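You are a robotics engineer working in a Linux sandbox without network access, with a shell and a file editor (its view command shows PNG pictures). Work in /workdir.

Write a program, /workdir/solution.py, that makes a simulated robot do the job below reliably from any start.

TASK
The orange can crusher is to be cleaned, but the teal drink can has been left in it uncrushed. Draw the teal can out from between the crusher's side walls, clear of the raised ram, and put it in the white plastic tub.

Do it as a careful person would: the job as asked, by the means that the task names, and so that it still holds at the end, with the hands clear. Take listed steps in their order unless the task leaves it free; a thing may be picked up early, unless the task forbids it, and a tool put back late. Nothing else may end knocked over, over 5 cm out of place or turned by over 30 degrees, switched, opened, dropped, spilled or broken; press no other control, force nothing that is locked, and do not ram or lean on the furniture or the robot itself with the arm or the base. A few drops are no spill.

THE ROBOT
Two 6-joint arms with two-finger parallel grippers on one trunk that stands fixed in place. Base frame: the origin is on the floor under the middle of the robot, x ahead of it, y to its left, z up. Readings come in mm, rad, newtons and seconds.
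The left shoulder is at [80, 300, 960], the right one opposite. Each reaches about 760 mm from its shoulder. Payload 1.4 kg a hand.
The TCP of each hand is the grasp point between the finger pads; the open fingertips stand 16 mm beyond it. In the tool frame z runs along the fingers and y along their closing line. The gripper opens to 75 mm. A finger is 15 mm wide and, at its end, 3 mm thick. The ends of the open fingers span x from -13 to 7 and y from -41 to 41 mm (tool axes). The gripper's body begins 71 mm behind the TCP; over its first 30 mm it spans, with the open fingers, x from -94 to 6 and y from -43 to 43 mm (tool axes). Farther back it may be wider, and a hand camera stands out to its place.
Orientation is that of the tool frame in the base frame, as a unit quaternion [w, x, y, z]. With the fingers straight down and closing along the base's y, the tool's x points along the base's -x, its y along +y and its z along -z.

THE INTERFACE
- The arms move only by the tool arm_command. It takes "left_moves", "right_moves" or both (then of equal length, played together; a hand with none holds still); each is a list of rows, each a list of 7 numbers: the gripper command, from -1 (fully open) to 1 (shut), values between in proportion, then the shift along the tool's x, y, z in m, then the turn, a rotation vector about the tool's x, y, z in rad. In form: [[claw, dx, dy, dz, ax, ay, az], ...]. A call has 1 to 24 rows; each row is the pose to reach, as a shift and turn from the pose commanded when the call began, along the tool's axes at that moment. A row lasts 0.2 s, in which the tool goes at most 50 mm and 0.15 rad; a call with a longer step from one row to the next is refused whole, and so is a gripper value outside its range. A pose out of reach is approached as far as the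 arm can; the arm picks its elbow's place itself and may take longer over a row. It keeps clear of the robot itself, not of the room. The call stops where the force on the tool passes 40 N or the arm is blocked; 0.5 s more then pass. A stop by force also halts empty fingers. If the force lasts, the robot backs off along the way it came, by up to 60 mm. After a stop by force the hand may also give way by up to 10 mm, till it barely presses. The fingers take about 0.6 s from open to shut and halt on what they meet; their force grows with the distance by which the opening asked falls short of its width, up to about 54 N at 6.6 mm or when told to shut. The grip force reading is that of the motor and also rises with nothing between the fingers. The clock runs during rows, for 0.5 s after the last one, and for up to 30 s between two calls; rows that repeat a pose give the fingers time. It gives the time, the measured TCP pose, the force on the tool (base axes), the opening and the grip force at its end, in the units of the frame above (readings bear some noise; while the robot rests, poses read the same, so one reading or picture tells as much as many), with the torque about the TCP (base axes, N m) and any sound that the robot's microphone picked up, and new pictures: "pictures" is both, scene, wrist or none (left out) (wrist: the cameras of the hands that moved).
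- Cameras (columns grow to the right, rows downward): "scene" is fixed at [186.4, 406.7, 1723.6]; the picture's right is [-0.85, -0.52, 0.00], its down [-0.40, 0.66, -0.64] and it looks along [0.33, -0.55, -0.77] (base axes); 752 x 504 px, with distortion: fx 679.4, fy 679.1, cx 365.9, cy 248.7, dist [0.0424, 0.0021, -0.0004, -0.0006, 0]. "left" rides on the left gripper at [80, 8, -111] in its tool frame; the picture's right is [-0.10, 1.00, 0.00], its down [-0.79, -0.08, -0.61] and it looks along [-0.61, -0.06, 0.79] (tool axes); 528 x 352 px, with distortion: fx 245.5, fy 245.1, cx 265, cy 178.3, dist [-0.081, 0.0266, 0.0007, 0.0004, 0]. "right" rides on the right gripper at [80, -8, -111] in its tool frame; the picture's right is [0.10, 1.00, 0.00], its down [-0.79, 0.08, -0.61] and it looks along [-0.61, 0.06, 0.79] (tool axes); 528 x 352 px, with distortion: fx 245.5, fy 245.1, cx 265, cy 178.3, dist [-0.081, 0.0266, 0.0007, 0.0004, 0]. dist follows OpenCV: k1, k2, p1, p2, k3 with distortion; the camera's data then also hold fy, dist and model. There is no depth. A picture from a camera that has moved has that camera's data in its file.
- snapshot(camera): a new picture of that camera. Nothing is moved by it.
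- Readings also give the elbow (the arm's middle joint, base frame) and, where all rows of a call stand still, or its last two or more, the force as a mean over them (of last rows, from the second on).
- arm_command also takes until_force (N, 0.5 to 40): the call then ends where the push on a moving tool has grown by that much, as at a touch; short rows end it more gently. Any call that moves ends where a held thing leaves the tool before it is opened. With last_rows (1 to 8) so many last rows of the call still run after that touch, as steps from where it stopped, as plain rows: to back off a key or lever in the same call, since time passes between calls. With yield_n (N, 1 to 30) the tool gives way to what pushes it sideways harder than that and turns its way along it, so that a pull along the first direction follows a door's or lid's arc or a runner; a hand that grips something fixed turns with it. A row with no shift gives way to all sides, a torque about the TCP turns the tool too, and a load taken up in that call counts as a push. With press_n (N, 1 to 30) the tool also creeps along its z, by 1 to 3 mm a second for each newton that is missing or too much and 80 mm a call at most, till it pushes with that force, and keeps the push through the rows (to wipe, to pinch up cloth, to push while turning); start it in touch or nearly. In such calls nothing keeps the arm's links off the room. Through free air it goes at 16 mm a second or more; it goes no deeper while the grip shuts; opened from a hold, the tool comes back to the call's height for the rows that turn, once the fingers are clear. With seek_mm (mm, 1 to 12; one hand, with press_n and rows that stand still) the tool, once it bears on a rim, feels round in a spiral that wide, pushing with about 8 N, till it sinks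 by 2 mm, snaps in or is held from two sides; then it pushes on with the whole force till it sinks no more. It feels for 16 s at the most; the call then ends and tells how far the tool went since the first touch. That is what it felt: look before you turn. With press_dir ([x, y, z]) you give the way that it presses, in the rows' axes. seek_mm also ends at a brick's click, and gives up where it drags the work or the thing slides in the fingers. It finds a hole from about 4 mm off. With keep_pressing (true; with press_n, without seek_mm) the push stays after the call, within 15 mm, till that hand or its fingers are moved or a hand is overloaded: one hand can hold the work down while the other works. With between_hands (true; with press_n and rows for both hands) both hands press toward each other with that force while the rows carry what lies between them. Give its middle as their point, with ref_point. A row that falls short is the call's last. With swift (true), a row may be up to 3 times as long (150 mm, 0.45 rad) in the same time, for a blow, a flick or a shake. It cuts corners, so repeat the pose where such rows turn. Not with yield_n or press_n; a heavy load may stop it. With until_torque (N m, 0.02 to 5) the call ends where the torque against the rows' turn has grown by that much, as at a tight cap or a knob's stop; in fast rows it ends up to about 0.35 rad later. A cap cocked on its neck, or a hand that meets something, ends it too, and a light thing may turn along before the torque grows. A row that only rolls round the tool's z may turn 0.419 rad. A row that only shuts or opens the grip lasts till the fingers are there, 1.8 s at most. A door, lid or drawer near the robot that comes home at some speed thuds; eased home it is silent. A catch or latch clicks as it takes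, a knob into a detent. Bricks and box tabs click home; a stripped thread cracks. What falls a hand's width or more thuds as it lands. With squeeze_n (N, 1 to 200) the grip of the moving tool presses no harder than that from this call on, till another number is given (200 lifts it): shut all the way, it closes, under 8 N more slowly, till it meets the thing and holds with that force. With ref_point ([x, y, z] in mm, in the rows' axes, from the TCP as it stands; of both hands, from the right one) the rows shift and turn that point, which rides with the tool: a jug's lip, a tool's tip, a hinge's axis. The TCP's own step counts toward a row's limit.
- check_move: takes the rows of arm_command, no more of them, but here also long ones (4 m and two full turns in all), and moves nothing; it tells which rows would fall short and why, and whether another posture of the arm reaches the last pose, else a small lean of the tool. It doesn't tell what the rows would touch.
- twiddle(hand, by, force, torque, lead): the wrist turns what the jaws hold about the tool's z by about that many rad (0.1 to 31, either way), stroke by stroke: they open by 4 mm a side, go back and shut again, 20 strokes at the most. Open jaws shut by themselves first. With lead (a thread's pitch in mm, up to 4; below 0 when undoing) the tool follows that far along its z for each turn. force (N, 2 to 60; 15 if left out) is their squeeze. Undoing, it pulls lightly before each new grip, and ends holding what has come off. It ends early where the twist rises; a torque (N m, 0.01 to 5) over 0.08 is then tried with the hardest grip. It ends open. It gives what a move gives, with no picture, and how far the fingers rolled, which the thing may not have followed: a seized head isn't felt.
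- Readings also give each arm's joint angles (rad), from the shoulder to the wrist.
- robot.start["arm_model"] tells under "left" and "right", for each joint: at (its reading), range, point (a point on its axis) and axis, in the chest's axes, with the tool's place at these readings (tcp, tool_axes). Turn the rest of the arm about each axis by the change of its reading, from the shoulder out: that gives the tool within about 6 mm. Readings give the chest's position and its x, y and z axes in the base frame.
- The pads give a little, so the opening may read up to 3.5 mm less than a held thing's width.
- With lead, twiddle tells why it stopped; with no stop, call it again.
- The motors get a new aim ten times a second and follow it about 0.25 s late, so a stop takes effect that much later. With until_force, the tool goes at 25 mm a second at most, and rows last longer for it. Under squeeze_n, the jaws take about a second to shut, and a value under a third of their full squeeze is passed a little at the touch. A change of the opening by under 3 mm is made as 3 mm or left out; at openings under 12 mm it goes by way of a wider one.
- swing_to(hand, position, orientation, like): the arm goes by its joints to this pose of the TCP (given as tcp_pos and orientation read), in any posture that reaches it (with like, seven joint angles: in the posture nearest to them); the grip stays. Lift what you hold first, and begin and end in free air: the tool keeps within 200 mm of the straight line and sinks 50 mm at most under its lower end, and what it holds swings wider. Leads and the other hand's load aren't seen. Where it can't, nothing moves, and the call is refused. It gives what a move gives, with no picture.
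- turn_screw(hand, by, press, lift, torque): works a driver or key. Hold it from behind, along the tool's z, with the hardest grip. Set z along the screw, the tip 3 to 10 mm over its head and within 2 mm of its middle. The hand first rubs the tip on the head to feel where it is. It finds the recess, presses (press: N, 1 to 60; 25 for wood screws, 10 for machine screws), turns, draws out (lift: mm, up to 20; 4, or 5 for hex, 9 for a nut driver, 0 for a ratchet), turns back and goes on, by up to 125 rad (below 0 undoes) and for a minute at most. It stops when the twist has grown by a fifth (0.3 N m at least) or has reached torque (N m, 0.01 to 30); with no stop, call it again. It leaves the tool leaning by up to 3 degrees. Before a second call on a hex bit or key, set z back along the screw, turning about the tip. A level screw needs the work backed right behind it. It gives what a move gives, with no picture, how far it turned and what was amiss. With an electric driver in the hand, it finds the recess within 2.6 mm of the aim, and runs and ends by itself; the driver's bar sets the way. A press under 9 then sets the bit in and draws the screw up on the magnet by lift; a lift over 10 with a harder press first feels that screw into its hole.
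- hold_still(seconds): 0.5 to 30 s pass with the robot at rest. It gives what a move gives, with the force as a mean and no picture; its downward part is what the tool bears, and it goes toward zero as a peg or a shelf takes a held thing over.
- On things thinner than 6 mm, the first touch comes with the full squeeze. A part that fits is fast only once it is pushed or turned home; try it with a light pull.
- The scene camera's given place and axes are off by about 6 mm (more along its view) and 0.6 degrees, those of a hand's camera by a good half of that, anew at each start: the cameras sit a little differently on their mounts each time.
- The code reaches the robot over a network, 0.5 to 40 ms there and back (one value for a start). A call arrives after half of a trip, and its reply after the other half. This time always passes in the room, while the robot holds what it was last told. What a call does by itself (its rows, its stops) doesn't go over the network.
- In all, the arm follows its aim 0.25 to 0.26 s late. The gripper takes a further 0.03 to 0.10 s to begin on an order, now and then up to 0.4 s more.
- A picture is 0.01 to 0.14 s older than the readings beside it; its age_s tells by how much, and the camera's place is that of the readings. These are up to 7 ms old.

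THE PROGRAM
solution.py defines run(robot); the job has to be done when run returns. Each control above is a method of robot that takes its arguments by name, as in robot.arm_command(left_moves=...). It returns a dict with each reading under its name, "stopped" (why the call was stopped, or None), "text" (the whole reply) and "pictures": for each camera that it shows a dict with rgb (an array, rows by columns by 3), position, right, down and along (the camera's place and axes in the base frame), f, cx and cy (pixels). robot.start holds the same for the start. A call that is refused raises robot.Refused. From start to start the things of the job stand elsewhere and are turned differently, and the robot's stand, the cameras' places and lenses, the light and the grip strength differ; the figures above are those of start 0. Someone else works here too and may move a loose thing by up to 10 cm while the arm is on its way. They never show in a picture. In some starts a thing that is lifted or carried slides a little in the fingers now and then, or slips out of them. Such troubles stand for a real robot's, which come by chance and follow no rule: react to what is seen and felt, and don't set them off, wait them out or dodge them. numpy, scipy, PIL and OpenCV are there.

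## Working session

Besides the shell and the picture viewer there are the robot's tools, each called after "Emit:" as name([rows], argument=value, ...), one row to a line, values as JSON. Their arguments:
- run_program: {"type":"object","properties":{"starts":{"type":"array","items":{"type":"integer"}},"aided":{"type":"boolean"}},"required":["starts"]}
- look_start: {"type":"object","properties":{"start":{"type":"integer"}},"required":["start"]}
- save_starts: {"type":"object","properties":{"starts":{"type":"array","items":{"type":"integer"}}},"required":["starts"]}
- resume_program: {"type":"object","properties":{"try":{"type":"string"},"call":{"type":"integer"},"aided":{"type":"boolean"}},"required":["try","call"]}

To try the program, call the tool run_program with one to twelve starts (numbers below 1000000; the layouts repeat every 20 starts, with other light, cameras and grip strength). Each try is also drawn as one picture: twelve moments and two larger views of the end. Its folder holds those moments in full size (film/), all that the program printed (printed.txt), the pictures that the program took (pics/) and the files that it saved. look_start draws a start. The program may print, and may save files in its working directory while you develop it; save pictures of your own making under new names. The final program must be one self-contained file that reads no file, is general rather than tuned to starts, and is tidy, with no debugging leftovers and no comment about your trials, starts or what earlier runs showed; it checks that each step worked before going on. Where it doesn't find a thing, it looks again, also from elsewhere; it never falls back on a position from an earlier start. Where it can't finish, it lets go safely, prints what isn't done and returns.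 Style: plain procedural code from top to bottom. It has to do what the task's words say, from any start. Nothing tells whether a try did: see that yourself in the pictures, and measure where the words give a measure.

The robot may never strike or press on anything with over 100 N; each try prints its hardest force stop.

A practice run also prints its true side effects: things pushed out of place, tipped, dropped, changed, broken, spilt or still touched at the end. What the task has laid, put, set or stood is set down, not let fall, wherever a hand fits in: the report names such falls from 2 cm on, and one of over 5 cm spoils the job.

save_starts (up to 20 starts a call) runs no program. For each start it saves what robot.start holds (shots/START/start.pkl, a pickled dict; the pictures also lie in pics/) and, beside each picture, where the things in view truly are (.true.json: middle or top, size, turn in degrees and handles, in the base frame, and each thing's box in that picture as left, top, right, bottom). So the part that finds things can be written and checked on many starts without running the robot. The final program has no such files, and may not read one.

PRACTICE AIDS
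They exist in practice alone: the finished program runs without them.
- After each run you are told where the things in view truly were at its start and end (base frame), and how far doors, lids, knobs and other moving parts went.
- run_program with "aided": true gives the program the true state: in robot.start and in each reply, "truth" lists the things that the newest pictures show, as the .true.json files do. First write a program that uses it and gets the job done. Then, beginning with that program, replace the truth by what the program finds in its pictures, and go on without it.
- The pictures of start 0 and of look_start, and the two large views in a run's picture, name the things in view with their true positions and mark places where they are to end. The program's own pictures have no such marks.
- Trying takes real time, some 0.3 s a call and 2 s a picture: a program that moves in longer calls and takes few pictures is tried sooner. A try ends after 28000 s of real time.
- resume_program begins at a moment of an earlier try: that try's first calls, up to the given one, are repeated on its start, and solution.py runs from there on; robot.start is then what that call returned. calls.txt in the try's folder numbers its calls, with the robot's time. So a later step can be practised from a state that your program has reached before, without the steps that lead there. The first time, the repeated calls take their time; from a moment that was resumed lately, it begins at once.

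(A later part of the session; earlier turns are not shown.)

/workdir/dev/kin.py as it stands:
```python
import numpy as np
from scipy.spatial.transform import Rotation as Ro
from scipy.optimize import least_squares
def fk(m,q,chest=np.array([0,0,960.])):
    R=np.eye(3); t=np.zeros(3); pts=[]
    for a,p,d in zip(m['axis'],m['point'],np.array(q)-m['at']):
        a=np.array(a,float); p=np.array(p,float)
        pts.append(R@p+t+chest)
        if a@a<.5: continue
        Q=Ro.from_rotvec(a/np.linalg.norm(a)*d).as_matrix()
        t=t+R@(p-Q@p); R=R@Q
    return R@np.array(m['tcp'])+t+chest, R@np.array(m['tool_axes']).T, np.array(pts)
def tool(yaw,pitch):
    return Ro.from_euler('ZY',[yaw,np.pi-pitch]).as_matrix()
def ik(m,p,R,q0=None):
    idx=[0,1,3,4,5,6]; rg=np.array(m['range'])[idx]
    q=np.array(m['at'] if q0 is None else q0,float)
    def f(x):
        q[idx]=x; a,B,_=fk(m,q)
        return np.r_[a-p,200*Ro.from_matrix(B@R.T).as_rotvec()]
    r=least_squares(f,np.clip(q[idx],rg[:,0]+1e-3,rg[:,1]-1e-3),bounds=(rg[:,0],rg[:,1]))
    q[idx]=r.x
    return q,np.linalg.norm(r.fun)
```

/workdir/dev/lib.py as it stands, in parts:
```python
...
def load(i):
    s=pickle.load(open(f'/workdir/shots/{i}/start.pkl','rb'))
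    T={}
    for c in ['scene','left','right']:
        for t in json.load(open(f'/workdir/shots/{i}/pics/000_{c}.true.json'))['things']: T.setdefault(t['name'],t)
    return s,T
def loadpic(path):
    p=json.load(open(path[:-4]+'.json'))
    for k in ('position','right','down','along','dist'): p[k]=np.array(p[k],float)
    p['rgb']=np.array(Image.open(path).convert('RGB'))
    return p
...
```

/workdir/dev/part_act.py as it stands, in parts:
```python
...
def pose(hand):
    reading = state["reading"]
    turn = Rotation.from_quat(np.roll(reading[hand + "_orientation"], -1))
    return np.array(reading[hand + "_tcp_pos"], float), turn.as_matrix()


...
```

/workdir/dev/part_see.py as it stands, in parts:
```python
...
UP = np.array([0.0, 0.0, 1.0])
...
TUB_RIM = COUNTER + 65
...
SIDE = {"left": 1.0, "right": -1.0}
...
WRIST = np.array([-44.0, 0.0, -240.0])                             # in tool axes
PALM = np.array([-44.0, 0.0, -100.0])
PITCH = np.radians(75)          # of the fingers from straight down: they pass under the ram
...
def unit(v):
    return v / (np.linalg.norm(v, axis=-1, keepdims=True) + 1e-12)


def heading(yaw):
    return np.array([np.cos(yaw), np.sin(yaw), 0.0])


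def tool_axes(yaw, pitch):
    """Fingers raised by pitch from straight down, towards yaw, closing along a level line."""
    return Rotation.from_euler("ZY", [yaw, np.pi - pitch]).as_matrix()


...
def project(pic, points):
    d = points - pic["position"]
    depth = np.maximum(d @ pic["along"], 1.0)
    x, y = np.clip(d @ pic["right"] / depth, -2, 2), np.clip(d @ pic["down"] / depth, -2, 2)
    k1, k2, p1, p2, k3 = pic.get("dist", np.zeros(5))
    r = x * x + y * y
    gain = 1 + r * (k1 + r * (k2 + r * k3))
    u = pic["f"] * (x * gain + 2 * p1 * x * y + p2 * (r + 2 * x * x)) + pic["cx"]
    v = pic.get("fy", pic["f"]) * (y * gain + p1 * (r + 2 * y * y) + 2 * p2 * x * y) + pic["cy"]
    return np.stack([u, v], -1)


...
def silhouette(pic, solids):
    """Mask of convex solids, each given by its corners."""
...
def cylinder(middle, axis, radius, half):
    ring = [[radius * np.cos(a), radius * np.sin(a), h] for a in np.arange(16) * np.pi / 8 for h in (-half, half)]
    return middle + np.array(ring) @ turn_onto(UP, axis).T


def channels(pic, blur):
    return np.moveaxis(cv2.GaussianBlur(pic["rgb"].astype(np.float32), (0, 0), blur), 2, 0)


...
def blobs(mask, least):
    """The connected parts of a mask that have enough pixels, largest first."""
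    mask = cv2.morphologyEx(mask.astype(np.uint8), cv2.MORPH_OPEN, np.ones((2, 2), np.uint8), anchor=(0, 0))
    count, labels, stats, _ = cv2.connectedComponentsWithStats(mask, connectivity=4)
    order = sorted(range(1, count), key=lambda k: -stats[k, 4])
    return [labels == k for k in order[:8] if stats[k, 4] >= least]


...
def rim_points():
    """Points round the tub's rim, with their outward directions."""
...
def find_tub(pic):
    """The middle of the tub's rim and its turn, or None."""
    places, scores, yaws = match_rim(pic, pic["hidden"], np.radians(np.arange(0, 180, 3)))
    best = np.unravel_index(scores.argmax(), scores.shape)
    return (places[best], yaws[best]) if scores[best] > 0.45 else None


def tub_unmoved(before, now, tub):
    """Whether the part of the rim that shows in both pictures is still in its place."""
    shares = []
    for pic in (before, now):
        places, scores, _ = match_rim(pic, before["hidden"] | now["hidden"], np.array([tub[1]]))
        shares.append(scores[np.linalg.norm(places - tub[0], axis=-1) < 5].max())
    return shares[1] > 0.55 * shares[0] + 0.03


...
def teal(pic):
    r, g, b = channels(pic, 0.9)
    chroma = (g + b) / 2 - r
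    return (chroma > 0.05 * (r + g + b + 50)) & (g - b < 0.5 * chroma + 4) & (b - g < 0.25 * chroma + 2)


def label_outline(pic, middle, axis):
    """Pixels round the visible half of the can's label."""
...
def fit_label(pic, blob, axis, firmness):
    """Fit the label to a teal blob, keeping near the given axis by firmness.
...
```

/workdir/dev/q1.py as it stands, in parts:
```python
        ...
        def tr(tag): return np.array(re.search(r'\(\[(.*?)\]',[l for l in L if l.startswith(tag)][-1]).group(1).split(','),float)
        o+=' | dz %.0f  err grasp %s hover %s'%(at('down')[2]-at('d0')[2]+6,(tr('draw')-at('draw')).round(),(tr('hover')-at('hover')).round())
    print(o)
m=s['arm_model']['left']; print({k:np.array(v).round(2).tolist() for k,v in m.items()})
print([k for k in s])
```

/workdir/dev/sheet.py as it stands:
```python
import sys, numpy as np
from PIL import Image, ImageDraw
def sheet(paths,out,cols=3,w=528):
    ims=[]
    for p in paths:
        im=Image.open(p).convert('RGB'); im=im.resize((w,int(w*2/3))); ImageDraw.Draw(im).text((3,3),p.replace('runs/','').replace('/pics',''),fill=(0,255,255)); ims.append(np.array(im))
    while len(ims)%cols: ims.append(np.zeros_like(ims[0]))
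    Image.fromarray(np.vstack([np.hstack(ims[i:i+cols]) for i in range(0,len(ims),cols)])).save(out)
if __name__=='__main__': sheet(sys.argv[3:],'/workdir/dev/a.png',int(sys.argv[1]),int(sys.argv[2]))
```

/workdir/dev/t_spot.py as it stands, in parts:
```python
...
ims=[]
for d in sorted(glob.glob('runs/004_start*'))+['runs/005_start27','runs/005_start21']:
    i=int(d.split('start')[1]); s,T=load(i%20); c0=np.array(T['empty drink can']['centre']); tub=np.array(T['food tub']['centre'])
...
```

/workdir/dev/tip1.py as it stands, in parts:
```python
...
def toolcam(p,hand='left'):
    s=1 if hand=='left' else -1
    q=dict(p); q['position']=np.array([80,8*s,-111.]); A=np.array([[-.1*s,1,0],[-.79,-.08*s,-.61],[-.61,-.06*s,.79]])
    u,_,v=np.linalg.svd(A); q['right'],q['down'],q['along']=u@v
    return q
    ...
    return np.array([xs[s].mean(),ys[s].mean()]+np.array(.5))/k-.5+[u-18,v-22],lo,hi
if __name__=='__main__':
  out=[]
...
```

```bash
cd /workdir; sed -n '/deliver right/,$p' runs/006_start23/log.txt | cut -c1-200 | grep -v "find_can\|mount_err" | grep "^ \|^#\|T:" | head -30; ls runs/006_start23/pics/*scene.png runs/006_start26/pics/*scene.png | tr '\n' ' '; for d in runs/006_*; do echo -n "${d#runs/006_start}: "; grep "> rim\|unmoved" $d/log.txt | awk '{ if ($2=="rim") printf "%s/%s/%s ", $3,$5,$NF; else printf "[%s] ", $3}' | sed 's/\/-[0-9]*\.\]//'; echo; done; python3 dev/sheet.py 3 600 $(ls runs/006_start23/pics/*scene.png | sed -n '4,6p') $(ls runs/006_start26/pics/*scene.png | sed -n '4,6p')
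```

```text
## deliver right
38  r t57.1 by [-0.8 -1.  19.9] at [ 575.3   49.7 1066.5] miss [ 2.  -1.9 -2. ] F [ 3.  1. -3.] w 63.7/14 T:can [578.0, 47.0, 1027.0] 0 T:tub [699.0, -190.0, 912.0] 0
   > check_hold True {middle:[25.3  0.   7.2] axis:[-0.96 -0.01 -0.28] error:[ 8.1 -7.8 12.3]}
   > rim 0.30 next 0.21 [ 678. -160.] local 0.00
   > find_tub None 
   > place_in_tub [ 583.1 -148.1  884. ] 
39  r t60.2 by [  14.  -206.6    2.5] at [ 588.4 -152.9 1076.2] miss [-0.9  4.   7.2] F [ 6.  2. -1.] w 63.7/13 T:can [589.0, -152.0, 1038.0] 1 T:tub [699.0, -190.0, 912.0] 0
   > check_hold True {middle:[26.2  0.   9.2] axis:[-0.97  0.   -0.23] error:[ 8.1 -7.8 12.3]}
   > rim 0.28 next 0.15 [ 682. -170.] local 0.00
   > rim 0.28 next 0.15 [ 682. -170.] local 0.00
   > tub_unmoved False 
40  r t63.2 by [-17.8 202.6  -7. ] at [ 570.6   45.  1079.9] miss [ 0.  -4.7 10.7] F [-5. -4. -2.] w 63.7/13 T:can [574.0, 42.0, 1041.0] 2 T:tub [699.0, -190.0, 912.0] 0
   > check_hold True {middle:[25.6  0.   7.4] axis:[-0.96  0.   -0.27] error:[ 8.1 -7.8 12.3]}
   > rim 0.28 next 0.20 [ 682. -158.] local 0.00
   > find_tub None 
   > place_in_tub [ 583.1 -148.1  884. ] 
41  r t66.2 by [  18.6 -201.9  -10.8] at [ 591.9 -151.3 1060.5] miss [ 2.7  5.6 -8.6] F [ 2.  1. -1.] w 63.7/14 T:can [592.0, -151.0, 1022.0] 0 T:tub [699.0, -190.0, 912.0] 0
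   > check_hold True {middle:[26.2 -0.   9.3] axis:[-0.97 -0.   -0.24] error:[ 8.1 -7.8 12.3]}
   > rim 0.20 next 0.14 [ 680. -172.] local 0.00
   > rim 0.23 next 0.14 [ 680. -172.] local 0.01
   > tub_unmoved False 
## set_down right [ 583.1 -148.1  884. ]
   > set_down True 
   > deliver [ 583.1 -148.1  884. ] 
## withdraw right
   > withdraw None 
56 snapshot T:can [590.0, -157.0, 937.0] 0 T:tub [707.0, -193.0, 912.0] 0
   > spot_can [ 568.8 -132.6  935. ] 
   > rim 0.63 next 0.31 [ 692. -172.] local 0.07
   > find_tub ([ 692. -172.  945.] 0.89) 
runs/006_start23/pics/000_scene.png runs/006_start23/pics/003_scene.png runs/006_start23/pics/004_scene.png runs/006_start23/pics/018_scene.png runs/006_start23/pics/046_scene.png runs/006_start23/pics/047_scene.png runs/006_start23/pics/048_scene.png runs/006_start23/pics/049_scene.png runs/006_start23/pics/067_scene.png runs/006_start23/pics/068_scene.png runs/006_start23/pics/070_scene.png runs/006_start26/pics/000_scene.png runs/006_start26/pics/003_scene.png runs/006_start26/pics/004_scene.png runs/006_start26/pics/017_scene.png runs/006_start26/pics/051_scene.png runs/006_start26/pics/052_scene.png runs/006_start26/pics/070_scene.png 21: 0.80/0.42 0.57/0.30/0.57 0.16/0.14/0.09 0.15/0.14/0.15 [True] 0.80/0.39/0.80 
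22: 0.95/0.42 0.95/0.42/0.95 0.73/0.36/0.73 0.69/0.32/0.69 [True] 0.95/0.44/0.95 
23: 0.80/0.41 0.61/0.45/0.61 0.30/0.21/0.00 0.28/0.15/0.00 0.28/0.15/0.00 [False] 0.28/0.20/0.00 0.20/0.14/0.00 0.23/0.14/0.01 [False] 0.63/0.31/0.07 
24: 1.00/0.40 1.00/0.40/1.00 0.72/0.30/0.72 0.71/0.29/0.71 [True] 1.00/0.39/1.00 
25: 0.97/0.41 0.97/0.40/0.97 0.78/0.35/0.78 0.76/0.36/0.76 [True] 0.98/0.38/0.98 
26: 0.84/0.40 0.39/0.28/0.39 0.27/0.25/0.22 0.17/0.16/0.10 0.23/0.17/0.12 [True] 0.82/0.41/0.82 
28: 0.93/0.44 0.94/0.43/0.94 0.76/0.35/0.76 0.70/0.34/0.70 [True] 0.94/0.35/0.94 
29: 0.98/0.35 0.98/0.34/0.98 0.77/0.33/0.77 0.66/0.31/0.66 [True] 0.98/0.35/0.98 
30: 0.83/0.35 0.83/0.36/0.83 0.63/0.29/0.63 0.56/0.24/0.56 [True] 0.84/0.34/0.84 
31: 0.99/0.36 0.84/0.34/0.84 0.80/0.34/0.80 0.61/0.29/0.61 0.54/0.25/0.54 [True] 0.90/0.39/0.90 
32: 0.80/0.46 0.50/0.30/0.50 0.40/0.18/0.40 0.40/0.18/0.40 [True] 0.71/0.34/0.71 
33: 0.98/0.36 0.80/0.34/0.80 0.58/0.27/0.58 0.43/0.23/0.43 [True] 0.98/0.38/0.98 
```

View /workdir/dev/a.png

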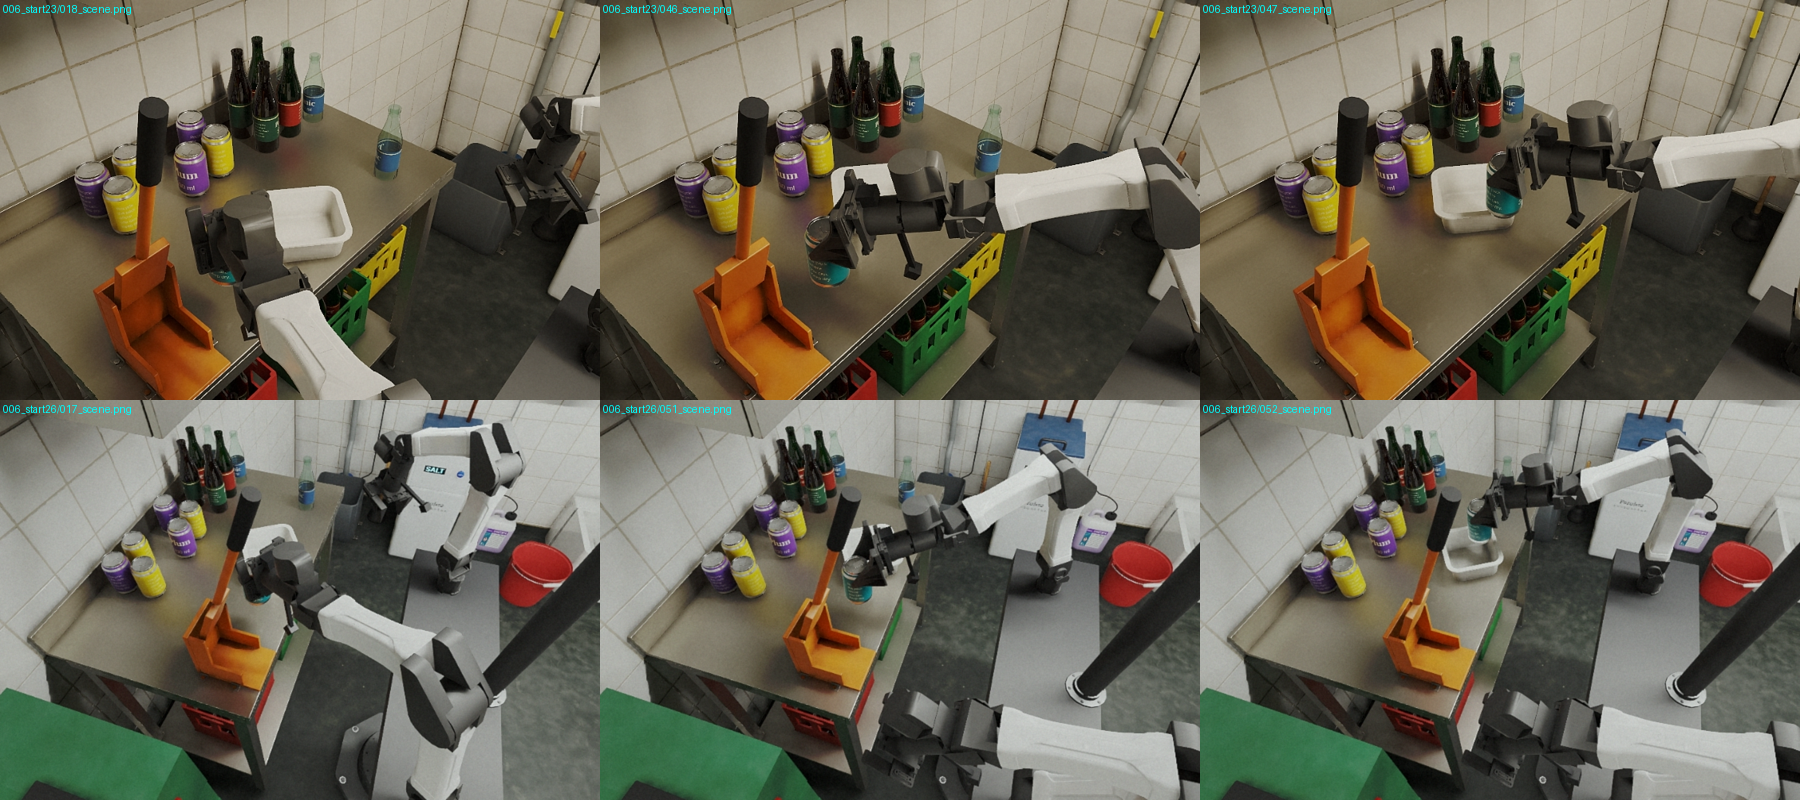

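```bash
cd /workdir; cat > dev/mkset.py <<'EOF'
import sys,glob,os,json,pickle; sys.path.insert(0,'/workdir/dev')
from lib import load,loadpic
import kin
from part_see import *
s0,_=load(0)
def camframe(p): return np.array([p['right'],p['down'],p['along']]).T
rel={}
for h in SIDE:
    R=Rotation.from_quat(np.roll(s0[h+'_orientation'],-1)).as_matrix(); p=s0['pictures'][h]
    rel[h]=(R.T@camframe(p),R.T@(p['position']-s0[h+'_tcp_pos']))
def toolpose(h,p):
    R=camframe(p)@rel[h][0].T; return p['position']-R@rel[h][1],R
def solids(h,pos,R,held):
    m=s0['arm_model'][h]; q,e=kin.ik(m,pos,R); elbow=kin.fk(m,q)[2][3]
    J=[np.array([60,300*SIDE[h],960.]),elbow,pos+R@WRIST,pos+R@PALM]
    S=[cylinder((a+b)/2,unit(b-a),45,np.linalg.norm(b-a)/2+30) for a,b in zip(J,J[1:])]
    if held: S.append(cylinder(pos+R@[26,0,7],UP,43,62))
    return S
REST={'left':(np.array([330,300,960.]),tool_axes(0,.7)),'right':(np.array([270,-480,930.]),tool_axes(-.7,.2))}
out=[]
for d in sorted(glob.glob('runs/00[456]_start*')):
    i=int(d.split('start')[1]); fs=sorted(glob.glob(d+'/pics/*scene.png'))
    clear=loadpic(fs[1]); clear['hidden']=np.zeros(clear['rgb'].shape[:2],bool); ref=find_tub(clear)
    for f in fs[1:]:
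        pic=loadpic(f); S=[]; who=''
        for h in SIDE:
            g=f.replace('scene',h)
            if os.path.exists(g):
                pos,R=toolpose(h,loadpic(g)); S+=solids(h,pos,R,pos[2]>1010 and pos[0]>440); who=h
            else: S+=solids(h,*REST[h],False)
        if not who and f!=fs[1]: continue
        if d.endswith('005_start21') and f>fs[3]: continue
        pic['hidden']=silhouette(pic,S); r=ref
        if i==23 and who=='right': r=(np.array([684.,-168,945]),ref[1])
        out.append((f,pic,r))
pickle.dump(out,open('dev/set.pkl','wb')); print(len(out))
EOF
python3 dev/mkset.py
cat > dev/t_rim.py <<'EOF'
import sys,pickle; sys.path.insert(0,'/workdir/dev')
from part_see import *
D=pickle.load(open('dev/set.pkl','rb'))
def match(pic,lo,hi,rel,sat,flange):
    cell,pad=2.0,56
    xs=np.arange(420-pad*cell,840+pad*cell,cell); ys=np.arange(-440-pad*cell,160+pad*cell,cell)
    grid=np.stack(np.meshgrid(xs,ys,[TUB_RIM],indexing="ij"),-1)[:,:,0]
    rgb=channels(pic,0.6); rgb[:,pic['hidden']]=np.nan
    px=project(pic,grid).astype(np.float32)
    top=np.array([cv2.remap(c,px,None,cv2.INTER_LINEAR,borderValue=np.nan) for c in rgb]); pale=top.min(0)
    level=max(np.percentile(np.nan_to_num(pale),99),60)
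    white=(np.clip((pale/level-lo)/(hi-lo),0,1)*(pale>sat*top.max(0))).astype(np.float32)
    def sh(im,by): return cv2.warpAffine(im,np.float32([[1,0,-by[1]],[0,1,-by[0]]]),im.shape[::-1])
    edges=[]
    for k in range(24):
        out=heading(k*np.pi/12)*3.5/cell; ins=sh(pale,-out)
        drop=np.clip((ins-sh(pale,out))/((rel*ins+1) if rel else 0.16*level),0,1)
        w=sh(white,-out)
        if flange: w=np.minimum(w,sh(white,-out*2.5))
        edges.append(np.nan_to_num(drop*w))
    vis=(~np.isnan(pale)).astype(np.float32)
    P,N=rim_points(); rows,cols=len(xs)-2*pad,len(ys)-2*pad; yaws=np.radians(np.arange(0,180,3))
    sc=np.zeros((len(yaws),rows,cols),np.float32); V=np.zeros((rows,cols),np.float32)
    for s,yaw in zip(sc,yaws):
        T=P@[[np.cos(yaw),np.sin(yaw)],[-np.sin(yaw),np.cos(yaw)]]
        ways=np.rint((np.arctan2(N[:,1],N[:,0])+yaw)*12/np.pi).astype(int)%24
        for (i,j),w in zip(np.rint(T/cell).astype(int)+pad,ways): s+=edges[w][i:i+rows,j:j+cols]
    for a in np.arange(60)*np.pi/30:
        i,j=np.rint(heading(a)[:2]*93/cell).astype(int)+pad; V+=vis[i:i+rows,j:j+cols]/60
    return grid[pad:-pad,pad:-pad],sc/len(P),V,yaws
if __name__=='__main__':
  for par in [(.6,.8,0,.72,0),(.4,.6,.2,.72,0),(.4,.6,.2,.72,1),(.3,.5,.15,.72,1),(.3,.5,.2,.78,1)]:
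    R=[]
    for f,pic,ref in D:
        g,sc,V,yaws=match(pic,*par); d=np.linalg.norm(g-ref[0],axis=-1); s=sc.max(0)
        n=s/np.maximum(V,0.3)
        R.append((s[d<8].max(),s[d>25].max(),V[d<3].mean(),n[d<8].max(),n[d>25].max()))
    R=np.array(R); o=np.argsort(R[:,0]-R[:,1])[:8]
    print(par,'false max %.2f'%R[:,1].max(),'norm: true min %.2f false max %.2f'%(R[:,3].min(),R[:,4].max()))
    print('   ',' | '.join('%s %.2f %.2f v%.2f n%.2f %.2f'%(D[k][0].split('start')[1].replace('/pics','')[:-10],*R[k]) for k in o))
EOF
time python3 dev/t_rim.py
```

```text
109
(0.6, 0.8, 0, 0.72, 0) false max 0.50 norm: true min 0.53 false max 0.73
    26/051 0.24 0.27 v0.44 n0.57 0.71 | 21/016 0.26 0.27 v0.49 n0.53 0.68 | 21/018 0.28 0.28 v0.49 n0.60 0.73 | 1/015 0.28 0.21 v0.37 n0.79 0.62 | 23/048 0.27 0.20 v0.36 n0.84 0.57 | 11/015 0.38 0.30 v0.52 n0.75 0.47 | 23/046 0.30 0.21 v0.41 n0.78 0.58 | 26/017 0.39 0.30 v0.67 n0.59 0.42
(0.4, 0.6, 0.2, 0.72, 0) false max 0.57 norm: true min 0.58 false max 0.74
    26/051 0.25 0.34 v0.44 n0.58 0.74 | 21/016 0.29 0.31 v0.49 n0.58 0.72 | 21/018 0.31 0.31 v0.49 n0.59 0.74 | 13/015 0.37 0.35 v0.40 n0.96 0.73 | 11/015 0.39 0.36 v0.52 n0.76 0.61 | 26/017 0.41 0.37 v0.67 n0.60 0.55 | 23/048 0.28 0.24 v0.36 n0.90 0.58 | 4/015 0.37 0.29 v0.40 n0.88 0.62
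(0.4, 0.6, 0.2, 0.72, 1) false max 0.56 norm: true min 0.56 false max 0.74
    26/051 0.25 0.33 v0.44 n0.58 0.74 | 21/016 0.28 0.31 v0.49 n0.56 0.68 | 21/018 0.29 0.31 v0.49 n0.59 0.69 | 11/015 0.39 0.36 v0.52 n0.75 0.61 | 26/017 0.40 0.37 v0.67 n0.59 0.55 | 13/015 0.36 0.32 v0.40 n0.91 0.73 | 23/048 0.28 0.22 v0.36 n0.88 0.58 | 1/015 0.31 0.23 v0.37 n0.87 0.69
(0.3, 0.5, 0.15, 0.72, 1) false max 0.59 norm: true min 0.61 false max 0.79
    26/051 0.26 0.39 v0.44 n0.61 0.76 | 13/015 0.37 0.41 v0.40 n0.95 0.79 | 4/015 0.36 0.40 v0.40 n0.90 0.76 | 11/015 0.39 0.43 v0.52 n0.77 0.69 | 21/016 0.36 0.38 v0.49 n0.72 0.70 | 21/018 0.37 0.38 v0.49 n0.71 0.72 | 26/017 0.42 0.39 v0.67 n0.62 0.66 | 26/052 0.59 0.56 v0.82 n0.72 0.76
(0.3, 0.5, 0.2, 0.78, 1) false max 0.55 norm: true min 0.60 false max 0.74
    26/051 0.25 0.36 v0.44 n0.60 0.74 | 21/016 0.33 0.34 v0.49 n0.66 0.68 | 21/018 0.33 0.34 v0.49 n0.64 0.69 | 11/015 0.38 0.37 v0.52 n0.75 0.61 | 26/017 0.41 0.37 v0.67 n0.60 0.58 | 4/015 0.35 0.30 v0.40 n0.87 0.61 | 23/048 0.28 0.23 v0.36 n0.90 0.58 | 1/015 0.28 0.22 v0.37 n0.81 0.65
real	1m7.813s
user	1m19.560s
sys	0m6.201s
```

```bash
cd /workdir; cat > dev/sum2.py <<'EOF'
import sys,glob,re,numpy as np
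np.set_printoptions(precision=0,suppress=True,linewidth=200)
def vec(s): return np.array(s.replace(',',' ').split(),float)
for d in sorted(glob.glob('runs/%s_start*'%sys.argv[1]),key=lambda s:int(s.split('start')[1])):
    L=open(d+'/log.txt').read(); o=d.split('start')[1]+':'
    for m in re.finditer(r'> (take|check_hold) True \{middle:\[(.*?)\] axis:\[(.*?)\]',L):
        v=vec(m.group(2)); a=vec(m.group(3)); o+=' %s%.0f,%.0f,%.0f'%('T' if m.group(1)=='take' else '',v[0],v[2],np.degrees(np.arcsin(-a[2])))
    tubs=re.findall(r'> find_tub \(\[(.*?)\]',L); pl=re.findall(r'> place_in_tub \[(.*?)\]',L)
    cans=re.findall(r'T:can \[(.*?)\] (\d+)',L); tt=re.findall(r'T:tub \[(.*?)\]',L)
    if pl and cans:
        plan=(vec(pl[-1])-vec(tubs[-1]))[:2]; got=(vec(cans[-1][0])-vec(tt[-1]))[:2]
        o+=' | plan %s got %s diff %s tilt %s tubmove %s'%(plan,got,got-plan,cans[-1][1],(vec(tt[-1])-vec(tt[0]))[:2])
    o+=' mounts %d'%len(re.findall(r'mount_error \[',L))+' minshare %s'%min(re.findall(r'> find_can .* ([01]\.\d\d)\) ',L),default='')+' none %d'%len(re.findall('find_can None',L))
    st=re.findall(r'STOP.{0,50}|heard: \w+',L)
    print(o,st or '')
EOF
python3 dev/sum2.py 006
```

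```text
21: T29,6,14 28,5,13 30,0,6 | plan [-14.  12.] got [-19.  19.] diff [-5.  7.] tilt 0 tubmove [0. 0.] mounts 3 minshare 0.61 none 0 
22: T24,8,15 22,9,17 23,10,16 | plan [-13.  10.] got [-12.  13.] diff [1. 3.] tilt 0 tubmove [0. 0.] mounts 3 minshare 0.48 none 0 
23: T26,6,15 25,7,16 T26,6,14 25,7,16 26,9,13 26,7,16 26,9,14 | plan [-109.   24.] got [-117.   36.] diff [-8. 12.] tilt 0 tubmove [100. -26.] mounts 5 minshare 0.45 none 0 
24: T27,7,14 27,7,14 27,7,14 | plan [-13.  11.] got [-13.   9.] diff [ 0. -2.] tilt 0 tubmove [0. 0.] mounts 3 minshare 0.71 none 2 
25: T31,7,14 31,7,14 31,7,14 | plan [-13.  10.] got [-24.  19.] diff [-11.   9.] tilt 0 tubmove [0. 0.] mounts 3 minshare 0.81 none 2 
26: T26,6,15 25,7,17 T25,7,15 25,9,16 25,11,13 | plan [-10.   0.] got [-25. -17.] diff [-16. -18.] tilt 0 tubmove [-4. -1.] mounts 7 minshare 0.58 none 0 
28: T27,6,14 26,7,16 26,8,16 | plan [-13.   9.] got [-16.  13.] diff [-3.  4.] tilt 0 tubmove [0. 0.] mounts 3 minshare 0.53 none 0 
29: T24,8,15 24,5,13 25,5,12 | plan [2. 0.] got [8. 5.] diff [6. 5.] tilt 0 tubmove [0. 0.] mounts 3 minshare 0.50 none 0 
30: T29,6,14 28,6,15 29,7,15 | plan [-8.  7.] got [-1. 13.] diff [7. 6.] tilt 0 tubmove [0. 0.] mounts 3 minshare 0.50 none 0 
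31: T26,6,15 26,4,16 T28,6,14 28,7,15 28,6,14 | plan [-13.  -4.] got [-12. -12.] diff [ 1. -8.] tilt 0 tubmove [0. 0.] mounts 8 minshare 0.51 none 0 
32: T24,6,15 24,7,16 25,3,15 | plan [-7.  2.] got [-6.  2.] diff [1. 0.] tilt 0 tubmove [0. 0.] mounts 3 minshare 0.56 none 0 
33: T28,6,14 26,8,16 26,8,15 | plan [-8.  4.] got [-3. -1.] diff [ 5. -4.] tilt 0 tubmove [0. 0.] mounts 3 minshare 0.51 none 0 
```

```bash
cd /workdir; cat > dev/dbg3.py <<'EOF'
import sys,glob; sys.path.insert(0,'/workdir/dev')
from lib import load,loadpic
from part_see import *
from tip1 import toolcam
from PIL import Image
np.set_printoptions(precision=1,suppress=True,linewidth=220)
ims=[]
for i in (24,25,22,29,30,33,21,32):
    f=sorted(glob.glob(f'runs/006_start{i}/pics/*left.png'))[-1]
    pic=toolcam(loadpic(f)); im=pic['rgb'].copy()
    ax=np.array([-np.sin(PITCH),0,-np.cos(PITCH)])
    for blob in blobs(teal(pic),150)[:1]:
        r=fit_label(pic,blob,ax,0.2); print(i,blob.sum(),r[0],np.degrees(r[1]),r[2])
        cs=cv2.findContours(blob.astype(np.uint8),cv2.RETR_EXTERNAL,cv2.CHAIN_APPROX_NONE)[0]
        cv2.drawContours(im,cs,-1,(255,255,0),1)
        for u,v in label_outline(pic,r[0],r[1]): cv2.circle(im,(int(u),int(v)),1,(255,0,0),-1)
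    ims.append(cv2.resize(im[:290,130:400],None,fx=1.4,fy=1.4))
Image.fromarray(np.vstack([np.hstack(ims[:4]),np.hstack(ims[4:])])).save('dev/a.png')
EOF
python3 dev/dbg3.py
```

```text
24 24594 [33.3  3.3  4.9] [-55.1  -0.4 -15.7] 0.28125
25 25371 [35.7  1.2  0.1] [-55.    1.9 -15.9] 0.3125
22 19606 [24.6 -0.8 11.9] [-55.1  -0.2 -15.6] 0.4895833333333333
29 19173 [26.4  2.8  5.8] [-56.1  -0.6 -11.6] 0.5
30 20881 [23.2 -1.3  5.2] [-55.3  -0.6 -15. ] 0.5
33 20071 [24.5 -3.3  4.6] [-55.2  -0.7 -15.2] 0.5104166666666666
21 22777 [29.6  3.3  3.4] [-57.   -0.2  -6.2] 0.6145833333333334
32 25544 [28.4 -0.3 -4.2] [-55.4  -0.9 -14.5] 0.5729166666666666
```

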